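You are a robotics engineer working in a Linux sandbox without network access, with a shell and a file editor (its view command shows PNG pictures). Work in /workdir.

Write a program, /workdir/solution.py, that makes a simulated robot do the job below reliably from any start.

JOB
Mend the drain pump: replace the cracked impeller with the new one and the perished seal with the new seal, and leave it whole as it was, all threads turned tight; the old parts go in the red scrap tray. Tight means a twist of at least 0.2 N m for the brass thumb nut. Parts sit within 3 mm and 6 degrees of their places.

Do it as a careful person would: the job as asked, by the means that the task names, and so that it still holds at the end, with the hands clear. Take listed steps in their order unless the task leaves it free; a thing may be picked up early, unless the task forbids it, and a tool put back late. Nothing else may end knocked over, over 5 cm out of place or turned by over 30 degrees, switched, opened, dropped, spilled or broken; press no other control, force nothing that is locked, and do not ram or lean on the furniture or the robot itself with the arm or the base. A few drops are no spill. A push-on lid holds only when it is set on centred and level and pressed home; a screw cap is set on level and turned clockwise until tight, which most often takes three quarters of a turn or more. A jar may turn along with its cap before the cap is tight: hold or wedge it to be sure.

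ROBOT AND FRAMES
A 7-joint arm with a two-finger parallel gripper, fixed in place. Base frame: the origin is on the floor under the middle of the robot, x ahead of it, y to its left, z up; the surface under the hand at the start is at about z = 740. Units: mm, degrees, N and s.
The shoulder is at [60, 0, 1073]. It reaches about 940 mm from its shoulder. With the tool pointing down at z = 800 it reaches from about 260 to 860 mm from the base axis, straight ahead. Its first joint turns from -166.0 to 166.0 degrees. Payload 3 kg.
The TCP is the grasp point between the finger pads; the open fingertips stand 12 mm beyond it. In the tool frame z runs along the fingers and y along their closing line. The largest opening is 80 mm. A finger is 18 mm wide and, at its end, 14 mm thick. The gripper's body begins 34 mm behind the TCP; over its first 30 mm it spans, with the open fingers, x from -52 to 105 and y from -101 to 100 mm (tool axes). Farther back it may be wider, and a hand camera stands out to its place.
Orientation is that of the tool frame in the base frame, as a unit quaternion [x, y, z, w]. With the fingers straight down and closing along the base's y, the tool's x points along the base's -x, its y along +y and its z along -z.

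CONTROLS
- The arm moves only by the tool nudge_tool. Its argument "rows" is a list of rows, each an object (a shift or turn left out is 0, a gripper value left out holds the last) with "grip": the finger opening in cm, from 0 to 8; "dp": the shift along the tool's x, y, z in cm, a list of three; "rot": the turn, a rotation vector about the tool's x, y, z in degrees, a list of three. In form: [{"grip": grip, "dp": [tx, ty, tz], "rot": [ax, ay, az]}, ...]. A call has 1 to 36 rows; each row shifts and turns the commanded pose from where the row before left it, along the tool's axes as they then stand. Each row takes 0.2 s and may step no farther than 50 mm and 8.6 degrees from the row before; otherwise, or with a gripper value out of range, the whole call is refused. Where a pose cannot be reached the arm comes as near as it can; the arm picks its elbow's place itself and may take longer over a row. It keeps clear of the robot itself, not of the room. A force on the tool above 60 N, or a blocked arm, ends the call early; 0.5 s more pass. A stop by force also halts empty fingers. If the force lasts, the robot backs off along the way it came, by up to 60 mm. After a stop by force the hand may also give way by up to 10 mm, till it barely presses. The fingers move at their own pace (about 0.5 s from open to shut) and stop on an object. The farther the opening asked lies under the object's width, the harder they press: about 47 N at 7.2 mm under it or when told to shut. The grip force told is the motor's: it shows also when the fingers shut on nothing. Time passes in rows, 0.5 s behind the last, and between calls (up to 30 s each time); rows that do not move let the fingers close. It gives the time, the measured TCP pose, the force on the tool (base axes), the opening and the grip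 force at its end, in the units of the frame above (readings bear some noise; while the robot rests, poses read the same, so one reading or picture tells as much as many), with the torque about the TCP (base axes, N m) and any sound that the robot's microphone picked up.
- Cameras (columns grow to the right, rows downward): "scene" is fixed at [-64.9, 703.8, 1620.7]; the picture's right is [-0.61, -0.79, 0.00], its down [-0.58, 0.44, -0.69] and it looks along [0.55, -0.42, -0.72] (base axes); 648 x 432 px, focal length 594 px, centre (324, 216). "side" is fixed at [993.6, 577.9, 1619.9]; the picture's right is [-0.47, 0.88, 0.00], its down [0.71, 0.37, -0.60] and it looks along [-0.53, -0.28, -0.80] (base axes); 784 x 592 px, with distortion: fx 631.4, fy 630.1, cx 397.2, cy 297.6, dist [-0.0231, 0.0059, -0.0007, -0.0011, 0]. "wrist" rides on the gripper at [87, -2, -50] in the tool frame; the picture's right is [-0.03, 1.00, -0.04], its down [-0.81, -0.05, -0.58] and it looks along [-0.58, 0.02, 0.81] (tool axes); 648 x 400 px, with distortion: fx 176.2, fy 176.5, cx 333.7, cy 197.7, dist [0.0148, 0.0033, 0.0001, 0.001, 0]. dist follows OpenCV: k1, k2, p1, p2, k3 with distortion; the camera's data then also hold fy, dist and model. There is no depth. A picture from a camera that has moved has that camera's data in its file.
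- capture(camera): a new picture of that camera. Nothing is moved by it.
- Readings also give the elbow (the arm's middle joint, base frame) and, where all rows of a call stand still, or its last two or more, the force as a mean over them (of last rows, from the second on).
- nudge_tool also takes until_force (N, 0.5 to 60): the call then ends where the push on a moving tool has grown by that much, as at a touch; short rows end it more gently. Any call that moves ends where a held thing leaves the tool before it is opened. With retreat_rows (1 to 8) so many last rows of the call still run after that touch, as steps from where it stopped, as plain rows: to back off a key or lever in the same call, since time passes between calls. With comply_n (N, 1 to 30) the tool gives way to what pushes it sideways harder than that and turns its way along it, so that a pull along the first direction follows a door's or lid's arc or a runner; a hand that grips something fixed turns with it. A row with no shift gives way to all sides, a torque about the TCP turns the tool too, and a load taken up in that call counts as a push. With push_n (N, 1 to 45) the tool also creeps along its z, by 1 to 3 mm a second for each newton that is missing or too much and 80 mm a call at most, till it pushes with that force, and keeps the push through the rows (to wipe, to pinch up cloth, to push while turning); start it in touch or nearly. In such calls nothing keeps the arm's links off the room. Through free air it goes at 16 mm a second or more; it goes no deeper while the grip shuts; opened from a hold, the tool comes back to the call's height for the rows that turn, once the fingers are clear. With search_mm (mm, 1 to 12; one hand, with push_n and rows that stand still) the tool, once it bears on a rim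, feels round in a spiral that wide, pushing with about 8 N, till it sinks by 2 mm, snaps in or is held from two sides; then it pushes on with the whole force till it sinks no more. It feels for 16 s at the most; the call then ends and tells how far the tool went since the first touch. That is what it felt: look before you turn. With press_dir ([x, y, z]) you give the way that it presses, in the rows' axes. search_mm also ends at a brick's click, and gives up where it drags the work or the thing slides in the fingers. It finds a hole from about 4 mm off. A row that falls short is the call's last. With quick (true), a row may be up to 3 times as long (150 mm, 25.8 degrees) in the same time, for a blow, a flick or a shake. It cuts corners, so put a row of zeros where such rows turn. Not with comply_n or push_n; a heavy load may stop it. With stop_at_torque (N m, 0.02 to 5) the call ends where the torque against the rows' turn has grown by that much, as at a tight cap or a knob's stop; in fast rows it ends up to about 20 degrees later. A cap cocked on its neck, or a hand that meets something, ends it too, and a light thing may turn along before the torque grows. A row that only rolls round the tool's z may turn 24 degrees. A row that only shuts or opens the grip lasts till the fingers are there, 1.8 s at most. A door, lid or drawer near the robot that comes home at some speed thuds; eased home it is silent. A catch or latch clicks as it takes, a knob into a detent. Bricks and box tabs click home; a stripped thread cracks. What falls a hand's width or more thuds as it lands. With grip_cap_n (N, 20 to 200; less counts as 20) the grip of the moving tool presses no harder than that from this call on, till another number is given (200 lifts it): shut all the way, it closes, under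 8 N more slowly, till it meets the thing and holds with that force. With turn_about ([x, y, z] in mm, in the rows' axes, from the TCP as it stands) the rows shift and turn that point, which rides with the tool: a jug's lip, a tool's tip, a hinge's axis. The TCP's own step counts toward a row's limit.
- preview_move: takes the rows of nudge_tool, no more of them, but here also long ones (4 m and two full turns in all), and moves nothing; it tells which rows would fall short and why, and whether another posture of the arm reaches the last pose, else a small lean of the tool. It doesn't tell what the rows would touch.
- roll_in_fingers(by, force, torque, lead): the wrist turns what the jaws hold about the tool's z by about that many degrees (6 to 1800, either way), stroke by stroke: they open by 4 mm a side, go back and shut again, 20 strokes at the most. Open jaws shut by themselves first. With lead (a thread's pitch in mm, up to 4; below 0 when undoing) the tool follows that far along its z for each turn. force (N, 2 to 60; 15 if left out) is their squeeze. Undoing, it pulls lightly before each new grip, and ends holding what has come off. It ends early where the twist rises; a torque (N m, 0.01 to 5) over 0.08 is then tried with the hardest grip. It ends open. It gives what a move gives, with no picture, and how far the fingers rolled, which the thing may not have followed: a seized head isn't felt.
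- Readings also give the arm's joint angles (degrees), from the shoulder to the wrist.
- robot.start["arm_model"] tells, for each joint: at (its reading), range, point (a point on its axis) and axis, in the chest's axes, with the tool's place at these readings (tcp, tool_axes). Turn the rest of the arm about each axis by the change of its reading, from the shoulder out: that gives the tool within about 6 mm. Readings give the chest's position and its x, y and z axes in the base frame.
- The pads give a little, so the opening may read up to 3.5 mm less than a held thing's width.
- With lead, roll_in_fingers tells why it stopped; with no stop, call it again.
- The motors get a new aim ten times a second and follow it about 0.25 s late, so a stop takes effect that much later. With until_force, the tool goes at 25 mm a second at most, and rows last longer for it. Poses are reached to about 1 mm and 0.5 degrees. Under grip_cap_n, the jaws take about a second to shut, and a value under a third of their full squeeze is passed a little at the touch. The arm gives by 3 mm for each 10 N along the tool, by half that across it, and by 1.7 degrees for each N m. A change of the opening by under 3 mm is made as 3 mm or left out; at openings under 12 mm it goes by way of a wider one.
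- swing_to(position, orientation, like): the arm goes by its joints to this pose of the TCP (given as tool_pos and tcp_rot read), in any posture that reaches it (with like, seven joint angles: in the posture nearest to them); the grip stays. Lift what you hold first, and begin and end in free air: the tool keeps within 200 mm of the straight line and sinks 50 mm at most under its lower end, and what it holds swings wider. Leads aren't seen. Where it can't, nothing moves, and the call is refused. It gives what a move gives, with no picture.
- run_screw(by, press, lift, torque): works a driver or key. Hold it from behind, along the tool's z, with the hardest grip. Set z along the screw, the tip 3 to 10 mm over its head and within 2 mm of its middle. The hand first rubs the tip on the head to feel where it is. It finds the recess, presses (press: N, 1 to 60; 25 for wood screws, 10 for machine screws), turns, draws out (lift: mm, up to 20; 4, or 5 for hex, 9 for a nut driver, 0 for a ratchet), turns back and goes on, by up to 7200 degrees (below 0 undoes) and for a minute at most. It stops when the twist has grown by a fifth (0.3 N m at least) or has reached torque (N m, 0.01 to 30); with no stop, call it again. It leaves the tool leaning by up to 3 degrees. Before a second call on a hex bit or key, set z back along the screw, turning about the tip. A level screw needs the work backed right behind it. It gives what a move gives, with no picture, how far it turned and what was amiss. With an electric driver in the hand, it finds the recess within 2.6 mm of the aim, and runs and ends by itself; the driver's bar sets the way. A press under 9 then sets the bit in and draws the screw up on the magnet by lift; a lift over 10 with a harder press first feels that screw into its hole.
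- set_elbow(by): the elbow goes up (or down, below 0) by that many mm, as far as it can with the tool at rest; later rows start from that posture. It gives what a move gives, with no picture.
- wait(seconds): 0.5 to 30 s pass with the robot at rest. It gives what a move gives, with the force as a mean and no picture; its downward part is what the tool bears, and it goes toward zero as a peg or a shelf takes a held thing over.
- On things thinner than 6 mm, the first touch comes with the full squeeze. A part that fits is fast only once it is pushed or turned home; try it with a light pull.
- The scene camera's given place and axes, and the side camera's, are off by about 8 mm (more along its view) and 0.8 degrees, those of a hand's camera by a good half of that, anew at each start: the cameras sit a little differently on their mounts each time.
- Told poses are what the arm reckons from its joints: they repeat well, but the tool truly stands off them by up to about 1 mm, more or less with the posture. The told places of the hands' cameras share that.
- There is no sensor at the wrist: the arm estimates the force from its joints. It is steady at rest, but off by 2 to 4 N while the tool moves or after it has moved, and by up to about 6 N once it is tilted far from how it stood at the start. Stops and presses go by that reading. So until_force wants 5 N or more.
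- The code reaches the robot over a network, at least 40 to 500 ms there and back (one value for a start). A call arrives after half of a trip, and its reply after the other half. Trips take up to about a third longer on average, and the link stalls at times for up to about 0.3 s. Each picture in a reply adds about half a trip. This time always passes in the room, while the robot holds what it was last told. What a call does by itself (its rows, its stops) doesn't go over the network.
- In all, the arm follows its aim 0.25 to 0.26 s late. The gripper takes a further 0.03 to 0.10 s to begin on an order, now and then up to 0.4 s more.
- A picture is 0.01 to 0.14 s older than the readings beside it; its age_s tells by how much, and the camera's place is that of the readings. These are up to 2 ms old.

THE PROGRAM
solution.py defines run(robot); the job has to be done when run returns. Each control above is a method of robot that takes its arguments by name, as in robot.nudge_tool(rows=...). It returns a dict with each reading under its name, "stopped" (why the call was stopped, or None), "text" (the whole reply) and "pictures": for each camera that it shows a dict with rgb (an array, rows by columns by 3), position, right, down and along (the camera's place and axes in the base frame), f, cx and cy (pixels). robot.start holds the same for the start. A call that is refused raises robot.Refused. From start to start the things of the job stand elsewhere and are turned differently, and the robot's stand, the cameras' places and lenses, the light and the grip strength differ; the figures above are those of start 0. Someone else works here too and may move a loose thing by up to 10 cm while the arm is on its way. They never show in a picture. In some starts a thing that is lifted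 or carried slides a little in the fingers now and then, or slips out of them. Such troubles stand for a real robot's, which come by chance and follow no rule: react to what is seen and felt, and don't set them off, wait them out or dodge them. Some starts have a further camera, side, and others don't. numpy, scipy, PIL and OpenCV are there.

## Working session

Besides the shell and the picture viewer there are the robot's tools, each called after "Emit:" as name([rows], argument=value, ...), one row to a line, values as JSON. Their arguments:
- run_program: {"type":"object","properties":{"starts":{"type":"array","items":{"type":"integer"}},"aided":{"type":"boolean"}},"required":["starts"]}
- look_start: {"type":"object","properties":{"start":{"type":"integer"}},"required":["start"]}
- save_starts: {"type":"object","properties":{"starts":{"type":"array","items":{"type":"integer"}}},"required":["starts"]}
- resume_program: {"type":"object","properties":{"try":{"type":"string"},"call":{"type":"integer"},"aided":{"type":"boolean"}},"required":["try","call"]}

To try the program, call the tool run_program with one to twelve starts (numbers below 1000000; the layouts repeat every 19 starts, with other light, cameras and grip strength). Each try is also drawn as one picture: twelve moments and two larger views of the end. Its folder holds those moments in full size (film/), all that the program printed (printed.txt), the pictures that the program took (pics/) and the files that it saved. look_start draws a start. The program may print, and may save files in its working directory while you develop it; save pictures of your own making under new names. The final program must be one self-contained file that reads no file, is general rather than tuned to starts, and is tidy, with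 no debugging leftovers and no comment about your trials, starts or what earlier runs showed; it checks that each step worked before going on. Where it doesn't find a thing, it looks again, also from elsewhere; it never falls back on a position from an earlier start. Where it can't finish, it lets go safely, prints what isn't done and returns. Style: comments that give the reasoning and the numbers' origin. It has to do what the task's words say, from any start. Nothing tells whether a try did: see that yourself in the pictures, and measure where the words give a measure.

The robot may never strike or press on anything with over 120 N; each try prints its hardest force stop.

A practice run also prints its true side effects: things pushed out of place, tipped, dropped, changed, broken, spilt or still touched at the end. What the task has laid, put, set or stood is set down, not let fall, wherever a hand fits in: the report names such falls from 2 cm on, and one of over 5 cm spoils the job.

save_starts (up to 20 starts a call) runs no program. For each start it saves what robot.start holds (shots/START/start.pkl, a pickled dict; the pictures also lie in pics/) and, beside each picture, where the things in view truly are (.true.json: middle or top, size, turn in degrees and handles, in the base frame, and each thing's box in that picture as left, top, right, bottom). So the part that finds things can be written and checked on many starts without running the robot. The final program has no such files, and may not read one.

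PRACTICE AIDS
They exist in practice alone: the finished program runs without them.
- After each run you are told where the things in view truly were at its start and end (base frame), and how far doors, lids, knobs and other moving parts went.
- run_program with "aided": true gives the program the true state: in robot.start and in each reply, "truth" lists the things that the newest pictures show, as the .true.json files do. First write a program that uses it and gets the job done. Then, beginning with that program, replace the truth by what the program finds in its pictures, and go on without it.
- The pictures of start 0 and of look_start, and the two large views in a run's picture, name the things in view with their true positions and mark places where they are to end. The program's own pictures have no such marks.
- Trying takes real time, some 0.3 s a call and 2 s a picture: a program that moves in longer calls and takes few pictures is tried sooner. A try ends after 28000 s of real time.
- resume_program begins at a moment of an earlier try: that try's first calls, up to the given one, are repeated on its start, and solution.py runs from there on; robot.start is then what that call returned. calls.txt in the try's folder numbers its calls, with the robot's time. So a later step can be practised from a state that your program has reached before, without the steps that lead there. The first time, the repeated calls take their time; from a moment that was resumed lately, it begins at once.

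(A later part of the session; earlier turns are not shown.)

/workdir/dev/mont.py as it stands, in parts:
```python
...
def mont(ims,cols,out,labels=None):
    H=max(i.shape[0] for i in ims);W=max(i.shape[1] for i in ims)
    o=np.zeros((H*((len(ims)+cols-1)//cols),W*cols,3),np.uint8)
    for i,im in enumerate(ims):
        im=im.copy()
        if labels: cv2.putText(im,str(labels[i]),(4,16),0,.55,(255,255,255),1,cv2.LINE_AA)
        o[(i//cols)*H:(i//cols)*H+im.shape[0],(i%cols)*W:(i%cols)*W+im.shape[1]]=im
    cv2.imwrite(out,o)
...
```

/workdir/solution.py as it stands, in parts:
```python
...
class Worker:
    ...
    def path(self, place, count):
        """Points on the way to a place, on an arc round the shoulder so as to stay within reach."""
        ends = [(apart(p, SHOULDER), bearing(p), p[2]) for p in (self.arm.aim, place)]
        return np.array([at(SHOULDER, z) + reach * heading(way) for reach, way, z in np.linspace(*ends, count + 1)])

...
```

Emit:
run_program(starts=[136,137,138,139,140,141,142,143,144,145,146,147])

```text
start 136: the program ran to its end; ended at 697 s after 368 calls; force stops 0; side effects: none; picture: runs/070_start136/film.png
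truly, at the start (base frame, mm): drain pump middle [643.0, 250.0, 795.0], turned -131.0 degrees; new impeller middle [531.0, 42.0, 764.0], turned -63.0 degrees; new seal middle [579.0, -26.0, 756.0], turned -110.0 degrees; pump cover middle [643.0, 250.0, 846.0], turned -131.0 degrees; brass thumb nut middle [679.0, 292.0, 841.0], turned -131.0 degrees; brass thumb nut middle [607.0, 209.0, 841.0], turned -131.0 degrees; pump scrap top [508.0, 541.0, 744.0], turned -89.0 degrees; spares board middle [529.0, -8.0, 746.0], turned -109.0 degrees
truly, at the end (base frame, mm): drain pump middle [643.0, 250.0, 795.0], turned -131.0 degrees; new impeller middle [642.0, 250.0, 827.0], turned -70.0 degrees; new seal middle [643.0, 250.0, 823.0], turned -42.0 degrees; pump cover middle [643.0, 251.0, 846.0], turned -131.0 degrees; brass thumb nut middle [678.0, 291.0, 841.0], turned 3.0 degrees; brass thumb nut middle [607.0, 209.0, 841.0], turned -8.0 degrees; cracked impeller middle [457.0, 524.0, 762.0], turned -112.0 degrees; perished seal middle [545.0, 533.0, 748.0], turned -90.0 degrees; pump scrap top [508.0, 542.0, 744.0], turned -89.0 degrees; pickles jar middle [360.0, 318.0, 803.0], turned 93.0 degrees
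The pump is put together with its new parts.

start 137: the program ran to its end; ended at 789 s after 401 calls; force stops 0; side effects: none; picture: runs/070_start137/film.png
truly, at the start (base frame, mm): drain pump middle [655.0, 185.0, 785.0], turned -96.0 degrees; new impeller middle [392.0, 58.0, 749.0], turned 120.0 degrees; new seal middle [547.0, -155.0, 748.0], turned -103.0 degrees; pump cover middle [655.0, 185.0, 835.0], turned -96.0 degrees; brass thumb nut middle [661.0, 237.0, 829.0], turned -96.0 degrees; brass thumb nut middle [650.0, 132.0, 829.0], turned -96.0 degrees; perished seal middle [655.0, 185.0, 812.0], turned -96.0 degrees; pump scrap top [648.0, 392.0, 736.0], turned -99.0 degrees; red scrap tray middle [648.0, 392.0, 745.0], turned -99.0 degrees
truly, at the end (base frame, mm): drain pump middle [653.0, 185.0, 785.0], turned -95.0 degrees; new impeller middle [654.0, 186.0, 816.0], turned 144.0 degrees; new seal middle [653.0, 185.0, 812.0], turned -6.0 degrees; pump cover middle [653.0, 186.0, 834.0], turned -95.0 degrees; brass thumb nut middle [658.0, 238.0, 829.0], turned 109.0 degrees; brass thumb nut middle [648.0, 133.0, 829.0], turned 103.0 degrees; cracked impeller middle [600.0, 379.0, 753.0], turned -87.0 degrees; perished seal middle [682.0, 373.0, 739.0], turned -99.0 degrees; pump scrap top [650.0, 393.0, 736.0], turned -99.0 degrees; red scrap tray middle [650.0, 393.0, 745.0], turned -99.0 degrees
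The pump is put together with its new parts.

start 138: the program ran to its end; ended at 834 s after 387 calls; force stops 0; side effects: none; picture: runs/070_start138/film.png
truly, at the start (base frame, mm): drain pump middle [607.0, 464.0, 796.0], turned -127.0 degrees; new impeller middle [750.0, 61.0, 760.0], turned -50.0 degrees; new seal middle [532.0, 95.0, 758.0], turned -94.0 degrees; pump cover middle [607.0, 464.0, 848.0], turned -127.0 degrees; brass thumb nut middle [639.0, 507.0, 842.0], turned -127.0 degrees; brass thumb nut middle [574.0, 420.0, 842.0], turned -127.0 degrees; perished seal middle [607.0, 464.0, 824.0], turned -127.0 degrees; pump scrap top [533.0, 675.0, 747.0], turned -79.0 degrees; spares board middle [480.0, 99.0, 749.0], turned -94.0 degrees
truly, at the end (base frame, mm): drain pump middle [606.0, 464.0, 796.0], turned -127.0 degrees; new impeller middle [606.0, 463.0, 829.0], turned -66.0 degrees; new seal middle [607.0, 464.0, 824.0], turned -38.0 degrees; pump cover middle [607.0, 464.0, 848.0], turned -127.0 degrees; brass thumb nut middle [639.0, 507.0, 842.0], turned 72.0 degrees; brass thumb nut middle [574.0, 420.0, 842.0], turned 81.0 degrees; cracked impeller middle [491.0, 647.0, 764.0], turned -120.0 degrees; perished seal middle [570.0, 668.0, 750.0], turned -81.0 degrees; pump scrap top [533.0, 675.0, 747.0], turned -79.0 degrees; red scrap tray middle [533.0, 675.0, 756.0], turned -79.0 degrees
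The pump is put together with its new parts.

start 139: the program ran to its end; ended at 1000 s after 435 calls; force stops 0; side effects: none; picture: runs/070_start139/film.png
truly, at the start (base frame, mm): drain pump middle [546.0, 568.0, 798.0], turned -96.0 degrees; new impeller middle [425.0, 383.0, 764.0], turned -82.0 degrees; new seal middle [645.0, 207.0, 763.0], turned -76.0 degrees; pump cover middle [546.0, 568.0, 846.0], turned -96.0 degrees; brass thumb nut middle [552.0, 618.0, 841.0], turned -96.0 degrees; brass thumb nut middle [541.0, 517.0, 841.0], turned -96.0 degrees; cracked impeller middle [546.0, 568.0, 828.0], turned -96.0 degrees; perished seal middle [546.0, 568.0, 825.0], turned -96.0 degrees; pump scrap top [477.0, 733.0, 752.0], turned -61.0 degrees; peas tin middle [391.0, 269.0, 802.0], turned 173.0 degrees; lubricant can middle [335.0, 521.0, 842.0], turned 64.0 degrees; spares board middle [598.0, 195.0, 753.0], turned -76.0 degrees
truly, at the end (base frame, mm): drain pump middle [545.0, 566.0, 798.0], turned -96.0 degrees; new impeller middle [545.0, 566.0, 828.0], turned -156.0 degrees; new seal middle [545.0, 566.0, 825.0], turned -7.0 degrees; pump cover middle [545.0, 566.0, 846.0], turned -96.0 degrees; brass thumb nut middle [550.0, 616.0, 841.0], turned -36.0 degrees; brass thumb nut middle [540.0, 515.0, 841.0], turned -55.0 degrees; cracked impeller middle [447.0, 694.0, 768.0], turned -89.0 degrees; perished seal middle [511.0, 738.0, 755.0], turned -63.0 degrees; pump scrap top [474.0, 732.0, 752.0], turned -62.0 degrees; lubricant can middle [335.0, 521.0, 842.0], turned 64.0 degrees; red scrap tray middle [474.0, 732.0, 761.0], turned -62.0 degrees
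Trying again, as the thumb nut slipped from the fingers.
The pump is put together with its new parts.

start 140: the program ran to its end; ended at 724 s after 368 calls; force stops 0; side effects: none; picture: runs/070_start140/film.png
truly, at the start (base frame, mm): drain pump middle [810.0, 213.0, 799.0], turned -83.0 degrees; new impeller middle [499.0, 155.0, 763.0], turned 22.0 degrees; new seal middle [667.0, -99.0, 761.0], turned -112.0 degrees; pump cover middle [810.0, 213.0, 849.0], turned -83.0 degrees; brass thumb nut middle [804.0, 265.0, 844.0], turned -83.0 degrees; brass thumb nut middle [817.0, 160.0, 844.0], turned -83.0 degrees; perished seal middle [810.0, 213.0, 826.0], turned -83.0 degrees; pump scrap top [760.0, 490.0, 750.0], turned -102.0 degrees; peaches jar middle [574.0, 327.0, 809.0], turned 155.0 degrees
truly, at the end (base frame, mm): drain pump middle [810.0, 213.0, 799.0], turned -83.0 degrees; new impeller middle [810.0, 213.0, 830.0], turned 35.0 degrees; new seal middle [810.0, 213.0, 826.0], turned 6.0 degrees; pump cover middle [811.0, 213.0, 849.0], turned -83.0 degrees; brass thumb nut middle [804.0, 265.0, 844.0], turned 149.0 degrees; brass thumb nut middle [816.0, 161.0, 844.0], turned 173.0 degrees; cracked impeller middle [710.0, 480.0, 767.0], turned -72.0 degrees; perished seal middle [787.0, 471.0, 754.0], turned -100.0 degrees; pump scrap top [759.0, 494.0, 750.0], turned -103.0 degrees; peaches jar middle [574.0, 327.0, 809.0], turned 155.0 degrees; red scrap tray middle [759.0, 494.0, 759.0], turned -103.0 degrees; rice box middle [941.0, -67.0, 841.0], turned -47.0 degrees
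The pump is put together with its new parts.

start 141: the program ran to its end; ended at 695 s after 359 calls; force stops 0; side effects: none; picture: runs/070_start141/film.png
truly, at the start (base frame, mm): drain pump middle [540.0, 525.0, 787.0], turned -85.0 degrees; new impeller middle [386.0, 321.0, 749.0], turned -46.0 degrees; new seal middle [636.0, 236.0, 747.0], turned -71.0 degrees; pump cover middle [540.0, 525.0, 840.0], turned -85.0 degrees; brass thumb nut middle [534.0, 580.0, 835.0], turned -85.0 degrees; brass thumb nut middle [545.0, 469.0, 835.0], turned -85.0 degrees; perished seal middle [540.0, 525.0, 816.0], turned -85.0 degrees; pump scrap top [483.0, 749.0, 736.0], turned -116.0 degrees; hand cream tube middle [342.0, 480.0, 824.0], turned -126.0 degrees
truly, at the end (base frame, mm): drain pump middle [539.0, 525.0, 787.0], turned -84.0 degrees; new impeller middle [539.0, 525.0, 820.0], turned -84.0 degrees; new seal middle [539.0, 525.0, 816.0], turned 7.0 degrees; pump cover middle [539.0, 526.0, 840.0], turned -84.0 degrees; brass thumb nut middle [533.0, 581.0, 835.0], turned -51.0 degrees; brass thumb nut middle [545.0, 469.0, 835.0], turned -30.0 degrees; cracked impeller middle [434.0, 748.0, 753.0], turned -76.0 degrees; perished seal middle [509.0, 727.0, 739.0], turned -99.0 degrees; pump scrap top [495.0, 757.0, 736.0], turned -112.0 degrees; hand cream tube middle [342.0, 480.0, 824.0], turned -126.0 degrees; red scrap tray middle [495.0, 757.0, 745.0], turned -112.0 degrees
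The pump is put together with its new parts.

start 142: the program ran to its end; ended at 806 s after 386 calls; force stops 0; side effects: none; picture: runs/070_start142/film.png
truly, at the start (base frame, mm): drain pump middle [521.0, 394.0, 794.0], turned -45.0 degrees; new impeller middle [790.0, 236.0, 759.0], turned 144.0 degrees; new seal middle [642.0, 123.0, 759.0], turned -88.0 degrees; pump cover middle [521.0, 394.0, 843.0], turned -45.0 degrees; brass thumb nut middle [485.0, 430.0, 838.0], turned -45.0 degrees; brass thumb nut middle [558.0, 357.0, 838.0], turned -45.0 degrees; perished seal middle [521.0, 394.0, 821.0], turned -45.0 degrees; pump scrap top [559.0, 640.0, 746.0], turned -80.0 degrees
truly, at the end (base frame, mm): drain pump middle [520.0, 393.0, 794.0], turned -45.0 degrees; new impeller middle [520.0, 394.0, 825.0], turned 134.0 degrees; new seal middle [520.0, 394.0, 821.0], turned 46.0 degrees; pump cover middle [520.0, 394.0, 843.0], turned -45.0 degrees; brass thumb nut middle [483.0, 430.0, 838.0], turned 9.0 degrees; brass thumb nut middle [557.0, 357.0, 838.0], turned 15.0 degrees; cracked impeller middle [510.0, 610.0, 763.0], turned -42.0 degrees; perished seal middle [595.0, 632.0, 750.0], turned -80.0 degrees; pump scrap top [559.0, 640.0, 746.0], turned -80.0 degrees; black beans tin middle [762.0, 421.0, 798.0], turned -3.0 degrees; red scrap tray middle [559.0, 640.0, 754.0], turned -80.0 degrees
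truly, parts that move: brown carton back bottom flap turns from 90 (shut) to 0 (open) degrees: 0 at the start, 0 to 0 on the way, 0 at the end
The pump is put together with its new parts.

start 143: the program ran to its end; ended at 773 s after 386 calls; force stops 0; side effects: none; picture: runs/070_start143/film.png
truly, at the start (base frame, mm): drain pump middle [511.0, 511.0, 798.0], turned -55.0 degrees; new impeller middle [610.0, 139.0, 763.0], turned -75.0 degrees; new seal middle [544.0, 192.0, 761.0], turned -93.0 degrees; pump cover middle [511.0, 511.0, 846.0], turned -55.0 degrees; brass thumb nut middle [482.0, 553.0, 841.0], turned -55.0 degrees; brass thumb nut middle [540.0, 469.0, 841.0], turned -55.0 degrees; perished seal middle [511.0, 511.0, 824.0], turned -55.0 degrees; pump scrap top [403.0, 665.0, 751.0], turned -67.0 degrees; peaches jar middle [147.0, 793.0, 809.0], turned -113.0 degrees; red scrap tray middle [403.0, 665.0, 759.0], turned -67.0 degrees
truly, at the end (base frame, mm): drain pump middle [511.0, 509.0, 798.0], turned -53.0 degrees; new impeller middle [511.0, 509.0, 828.0], turned -54.0 degrees; new seal middle [511.0, 509.0, 824.0], turned 37.0 degrees; pump cover middle [510.0, 510.0, 846.0], turned -53.0 degrees; brass thumb nut middle [480.0, 550.0, 841.0], turned -62.0 degrees; brass thumb nut middle [541.0, 468.0, 841.0], turned -60.0 degrees; cracked impeller middle [373.0, 627.0, 767.0], turned -48.0 degrees; perished seal middle [442.0, 665.0, 754.0], turned -66.0 degrees; pump scrap top [403.0, 665.0, 751.0], turned -67.0 degrees; red scrap tray middle [403.0, 665.0, 759.0], turned -67.0 degrees
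Trying again, as the thumb nut slipped from the fingers.
Trying again, as the thumb nut slipped from the fingers.
The pump is put together with its new parts.

start 144: the program ran to its end; ended at 784 s after 399 calls; force stops 0; side effects: none; picture: runs/070_start144/film.png
truly, at the start (base frame, mm): drain pump middle [369.0, 500.0, 791.0], turned -60.0 degrees; new impeller middle [457.0, 295.0, 755.0], turned 178.0 degrees; new seal middle [517.0, 149.0, 752.0], turned -96.0 degrees; pump cover middle [369.0, 500.0, 842.0], turned -60.0 degrees; brass thumb nut middle [342.0, 546.0, 837.0], turned -60.0 degrees; brass thumb nut middle [397.0, 453.0, 837.0], turned -60.0 degrees; perished seal middle [369.0, 500.0, 819.0], turned -60.0 degrees; pump scrap top [440.0, 685.0, 742.0], turned -90.0 degrees; spares board middle [466.0, 154.0, 743.0], turned -96.0 degrees
truly, at the end (base frame, mm): drain pump middle [368.0, 499.0, 791.0], turned -59.0 degrees; new impeller middle [368.0, 499.0, 823.0], turned -179.0 degrees; new seal middle [368.0, 499.0, 819.0], turned 30.0 degrees; pump cover middle [369.0, 499.0, 842.0], turned -59.0 degrees; brass thumb nut middle [341.0, 545.0, 837.0], turned -46.0 degrees; brass thumb nut middle [396.0, 452.0, 837.0], turned -8.0 degrees; cracked impeller middle [401.0, 666.0, 759.0], turned 117.0 degrees; perished seal middle [476.0, 672.0, 745.0], turned -90.0 degrees; pump scrap top [440.0, 685.0, 742.0], turned -90.0 degrees; red scrap tray middle [440.0, 685.0, 750.0], turned -90.0 degrees
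The pump is put together with its new parts.

start 145: the program ran to its end; ended at 1057 s after 511 calls; force stops 0; side effects: none; picture: runs/070_start145/film.png
truly, at the start (base frame, mm): drain pump middle [501.0, 182.0, 800.0], turned -46.0 degrees; new impeller middle [549.0, -170.0, 762.0], turned -83.0 degrees; new seal middle [552.0, -50.0, 760.0], turned -106.0 degrees; pump cover middle [501.0, 182.0, 852.0], turned -46.0 degrees; brass thumb nut middle [462.0, 222.0, 847.0], turned -46.0 degrees; brass thumb nut middle [539.0, 142.0, 847.0], turned -46.0 degrees; perished seal middle [501.0, 182.0, 829.0], turned -46.0 degrees; pump scrap top [513.0, 480.0, 748.0], turned -92.0 degrees; spares board middle [505.0, -37.0, 750.0], turned -106.0 degrees
truly, at the end (base frame, mm): drain pump middle [500.0, 181.0, 800.0], turned -46.0 degrees; new impeller middle [500.0, 181.0, 833.0], turned -106.0 degrees; new seal middle [500.0, 181.0, 829.0], turned -122.0 degrees; pump cover middle [500.0, 180.0, 852.0], turned -46.0 degrees; brass thumb nut middle [461.0, 221.0, 847.0], turned 148.0 degrees; brass thumb nut middle [539.0, 141.0, 847.0], turned 19.0 degrees; cracked impeller middle [463.0, 462.0, 766.0], turned 14.0 degrees; perished seal middle [548.0, 466.0, 751.0], turned 88.0 degrees; pump scrap top [513.0, 480.0, 748.0], turned -92.0 degrees; rice box middle [804.0, 211.0, 839.0], turned -153.0 degrees; red scrap tray middle [513.0, 480.0, 756.0], turned -92.0 degrees; spares board middle [505.0, -37.0, 750.0], turned -106.0 degrees
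Trying again, as the cover slipped from the fingers.
The pump is put together with its new parts.

start 146: the program ran to its end; ended at 781 s after 417 calls; force stops 0; side effects: none; picture: runs/070_start146/film.png
truly, at the start (base frame, mm): drain pump middle [514.0, 474.0, 794.0], turned -148.0 degrees; new impeller middle [588.0, 324.0, 757.0], turned -67.0 degrees; new seal middle [590.0, 104.0, 756.0], turned -99.0 degrees; pump cover middle [514.0, 474.0, 846.0], turned -148.0 degrees; brass thumb nut middle [561.0, 503.0, 840.0], turned -148.0 degrees; brass thumb nut middle [468.0, 445.0, 840.0], turned -148.0 degrees; pump scrap top [482.0, 700.0, 744.0], turned -60.0 degrees; spares board middle [540.0, 112.0, 746.0], turned -99.0 degrees
truly, at the end (base frame, mm): drain pump middle [514.0, 474.0, 794.0], turned -149.0 degrees; new impeller middle [514.0, 473.0, 826.0], turned -89.0 degrees; new seal middle [514.0, 474.0, 823.0], turned -60.0 degrees; pump cover middle [515.0, 474.0, 846.0], turned -150.0 degrees; brass thumb nut middle [560.0, 502.0, 840.0], turned -150.0 degrees; brass thumb nut middle [467.0, 446.0, 840.0], turned -129.0 degrees; cracked impeller middle [453.0, 658.0, 761.0], turned -145.0 degrees; perished seal middle [521.0, 700.0, 748.0], turned -66.0 degrees; pump scrap top [482.0, 701.0, 744.0], turned -60.0 degrees; peas tin middle [743.0, 591.0, 795.0], turned -133.0 degrees; red scrap tray middle [482.0, 701.0, 753.0], turned -60.0 degrees
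Trying again, as the thumb nut slipped from the fingers.
Trying again, as the thumb nut slipped from the fingers.
The pump is put together with its new parts.

start 147: the program ran to its end; ended at 875 s after 390 calls; force stops 0; side effects: none; picture: runs/070_start147/film.png
truly, at the start (base frame, mm): drain pump middle [747.0, 319.0, 799.0], turned -41.0 degrees; new impeller middle [507.0, 222.0, 762.0], turned 83.0 degrees; new seal middle [667.0, 12.0, 761.0], turned -114.0 degrees; pump cover middle [747.0, 319.0, 849.0], turned -41.0 degrees; brass thumb nut middle [707.0, 354.0, 844.0], turned -41.0 degrees; brass thumb nut middle [788.0, 284.0, 844.0], turned -41.0 degrees; perished seal middle [747.0, 319.0, 826.0], turned -41.0 degrees; pump scrap top [591.0, 520.0, 750.0], turned -108.0 degrees; spares board middle [622.0, 33.0, 752.0], turned -114.0 degrees
truly, at the end (base frame, mm): drain pump middle [746.0, 318.0, 799.0], turned -41.0 degrees; new impeller middle [747.0, 318.0, 830.0], turned 79.0 degrees; new seal middle [746.0, 319.0, 826.0], turned 49.0 degrees; pump cover middle [746.0, 319.0, 849.0], turned -41.0 degrees; brass thumb nut middle [706.0, 353.0, 844.0], turned -40.0 degrees; brass thumb nut middle [787.0, 284.0, 844.0], turned -46.0 degrees; cracked impeller middle [536.0, 519.0, 766.0], turned -28.0 degrees; perished seal middle [618.0, 496.0, 753.0], turned 65.0 degrees; pump scrap top [591.0, 520.0, 750.0], turned -108.0 degrees; red scrap tray middle [591.0, 520.0, 758.0], turned -108.0 degrees
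Trying again, as the thumb nut slipped from the fingers.
The pump is put together with its new parts.
```

```bash
cd /workdir; cmp solution.py bak/final_070.py && cmp solution.py runs/070_start147/solution.py && echo identical; grep -n -i -E "\bstarts? [0-9]|trial|earlier run|\btries\b" solution.py | cut -c1-130; python3 - <<'E'
import cv2,sys
sys.path.insert(0,'dev'); from mont import mont
S=[139,141,143,145,146,147]
mont([cv2.imread(f'runs/070_start{s}/film.png')[600:1000,20:620] for s in S],3,'tmp/end070.png',S)
E
```

```text
identical
1466:        """Tries to draw a part, which stands that high over its seat, straight up."""
1486:        """Tries to take a part off its seat, and tells whether it was felt there at all."""
```

View /workdir/tmp/end070.png

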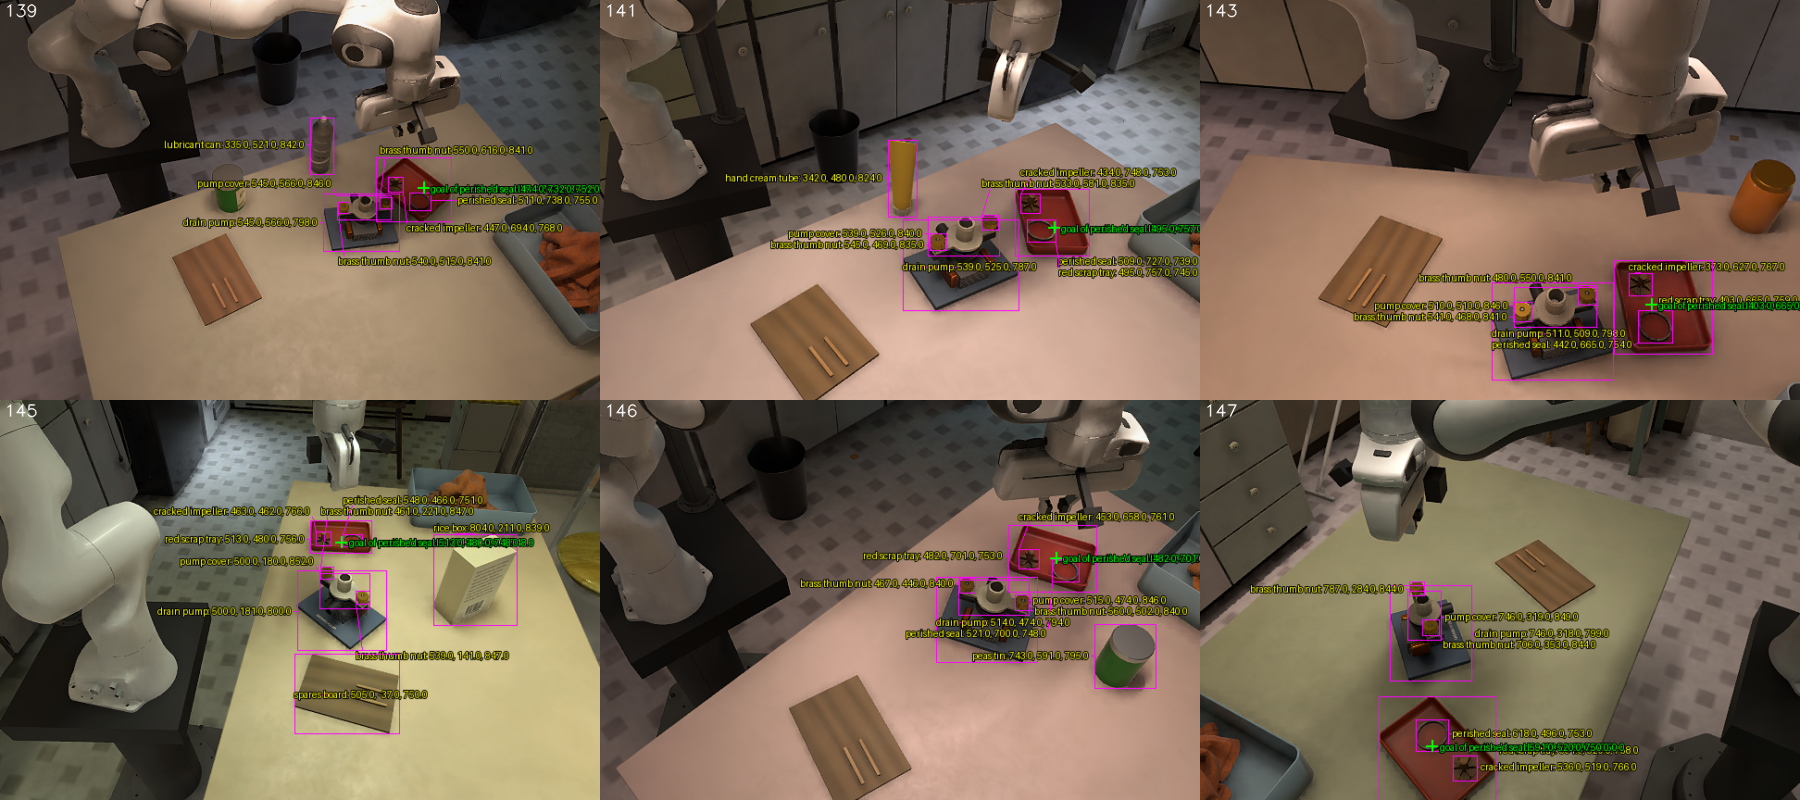

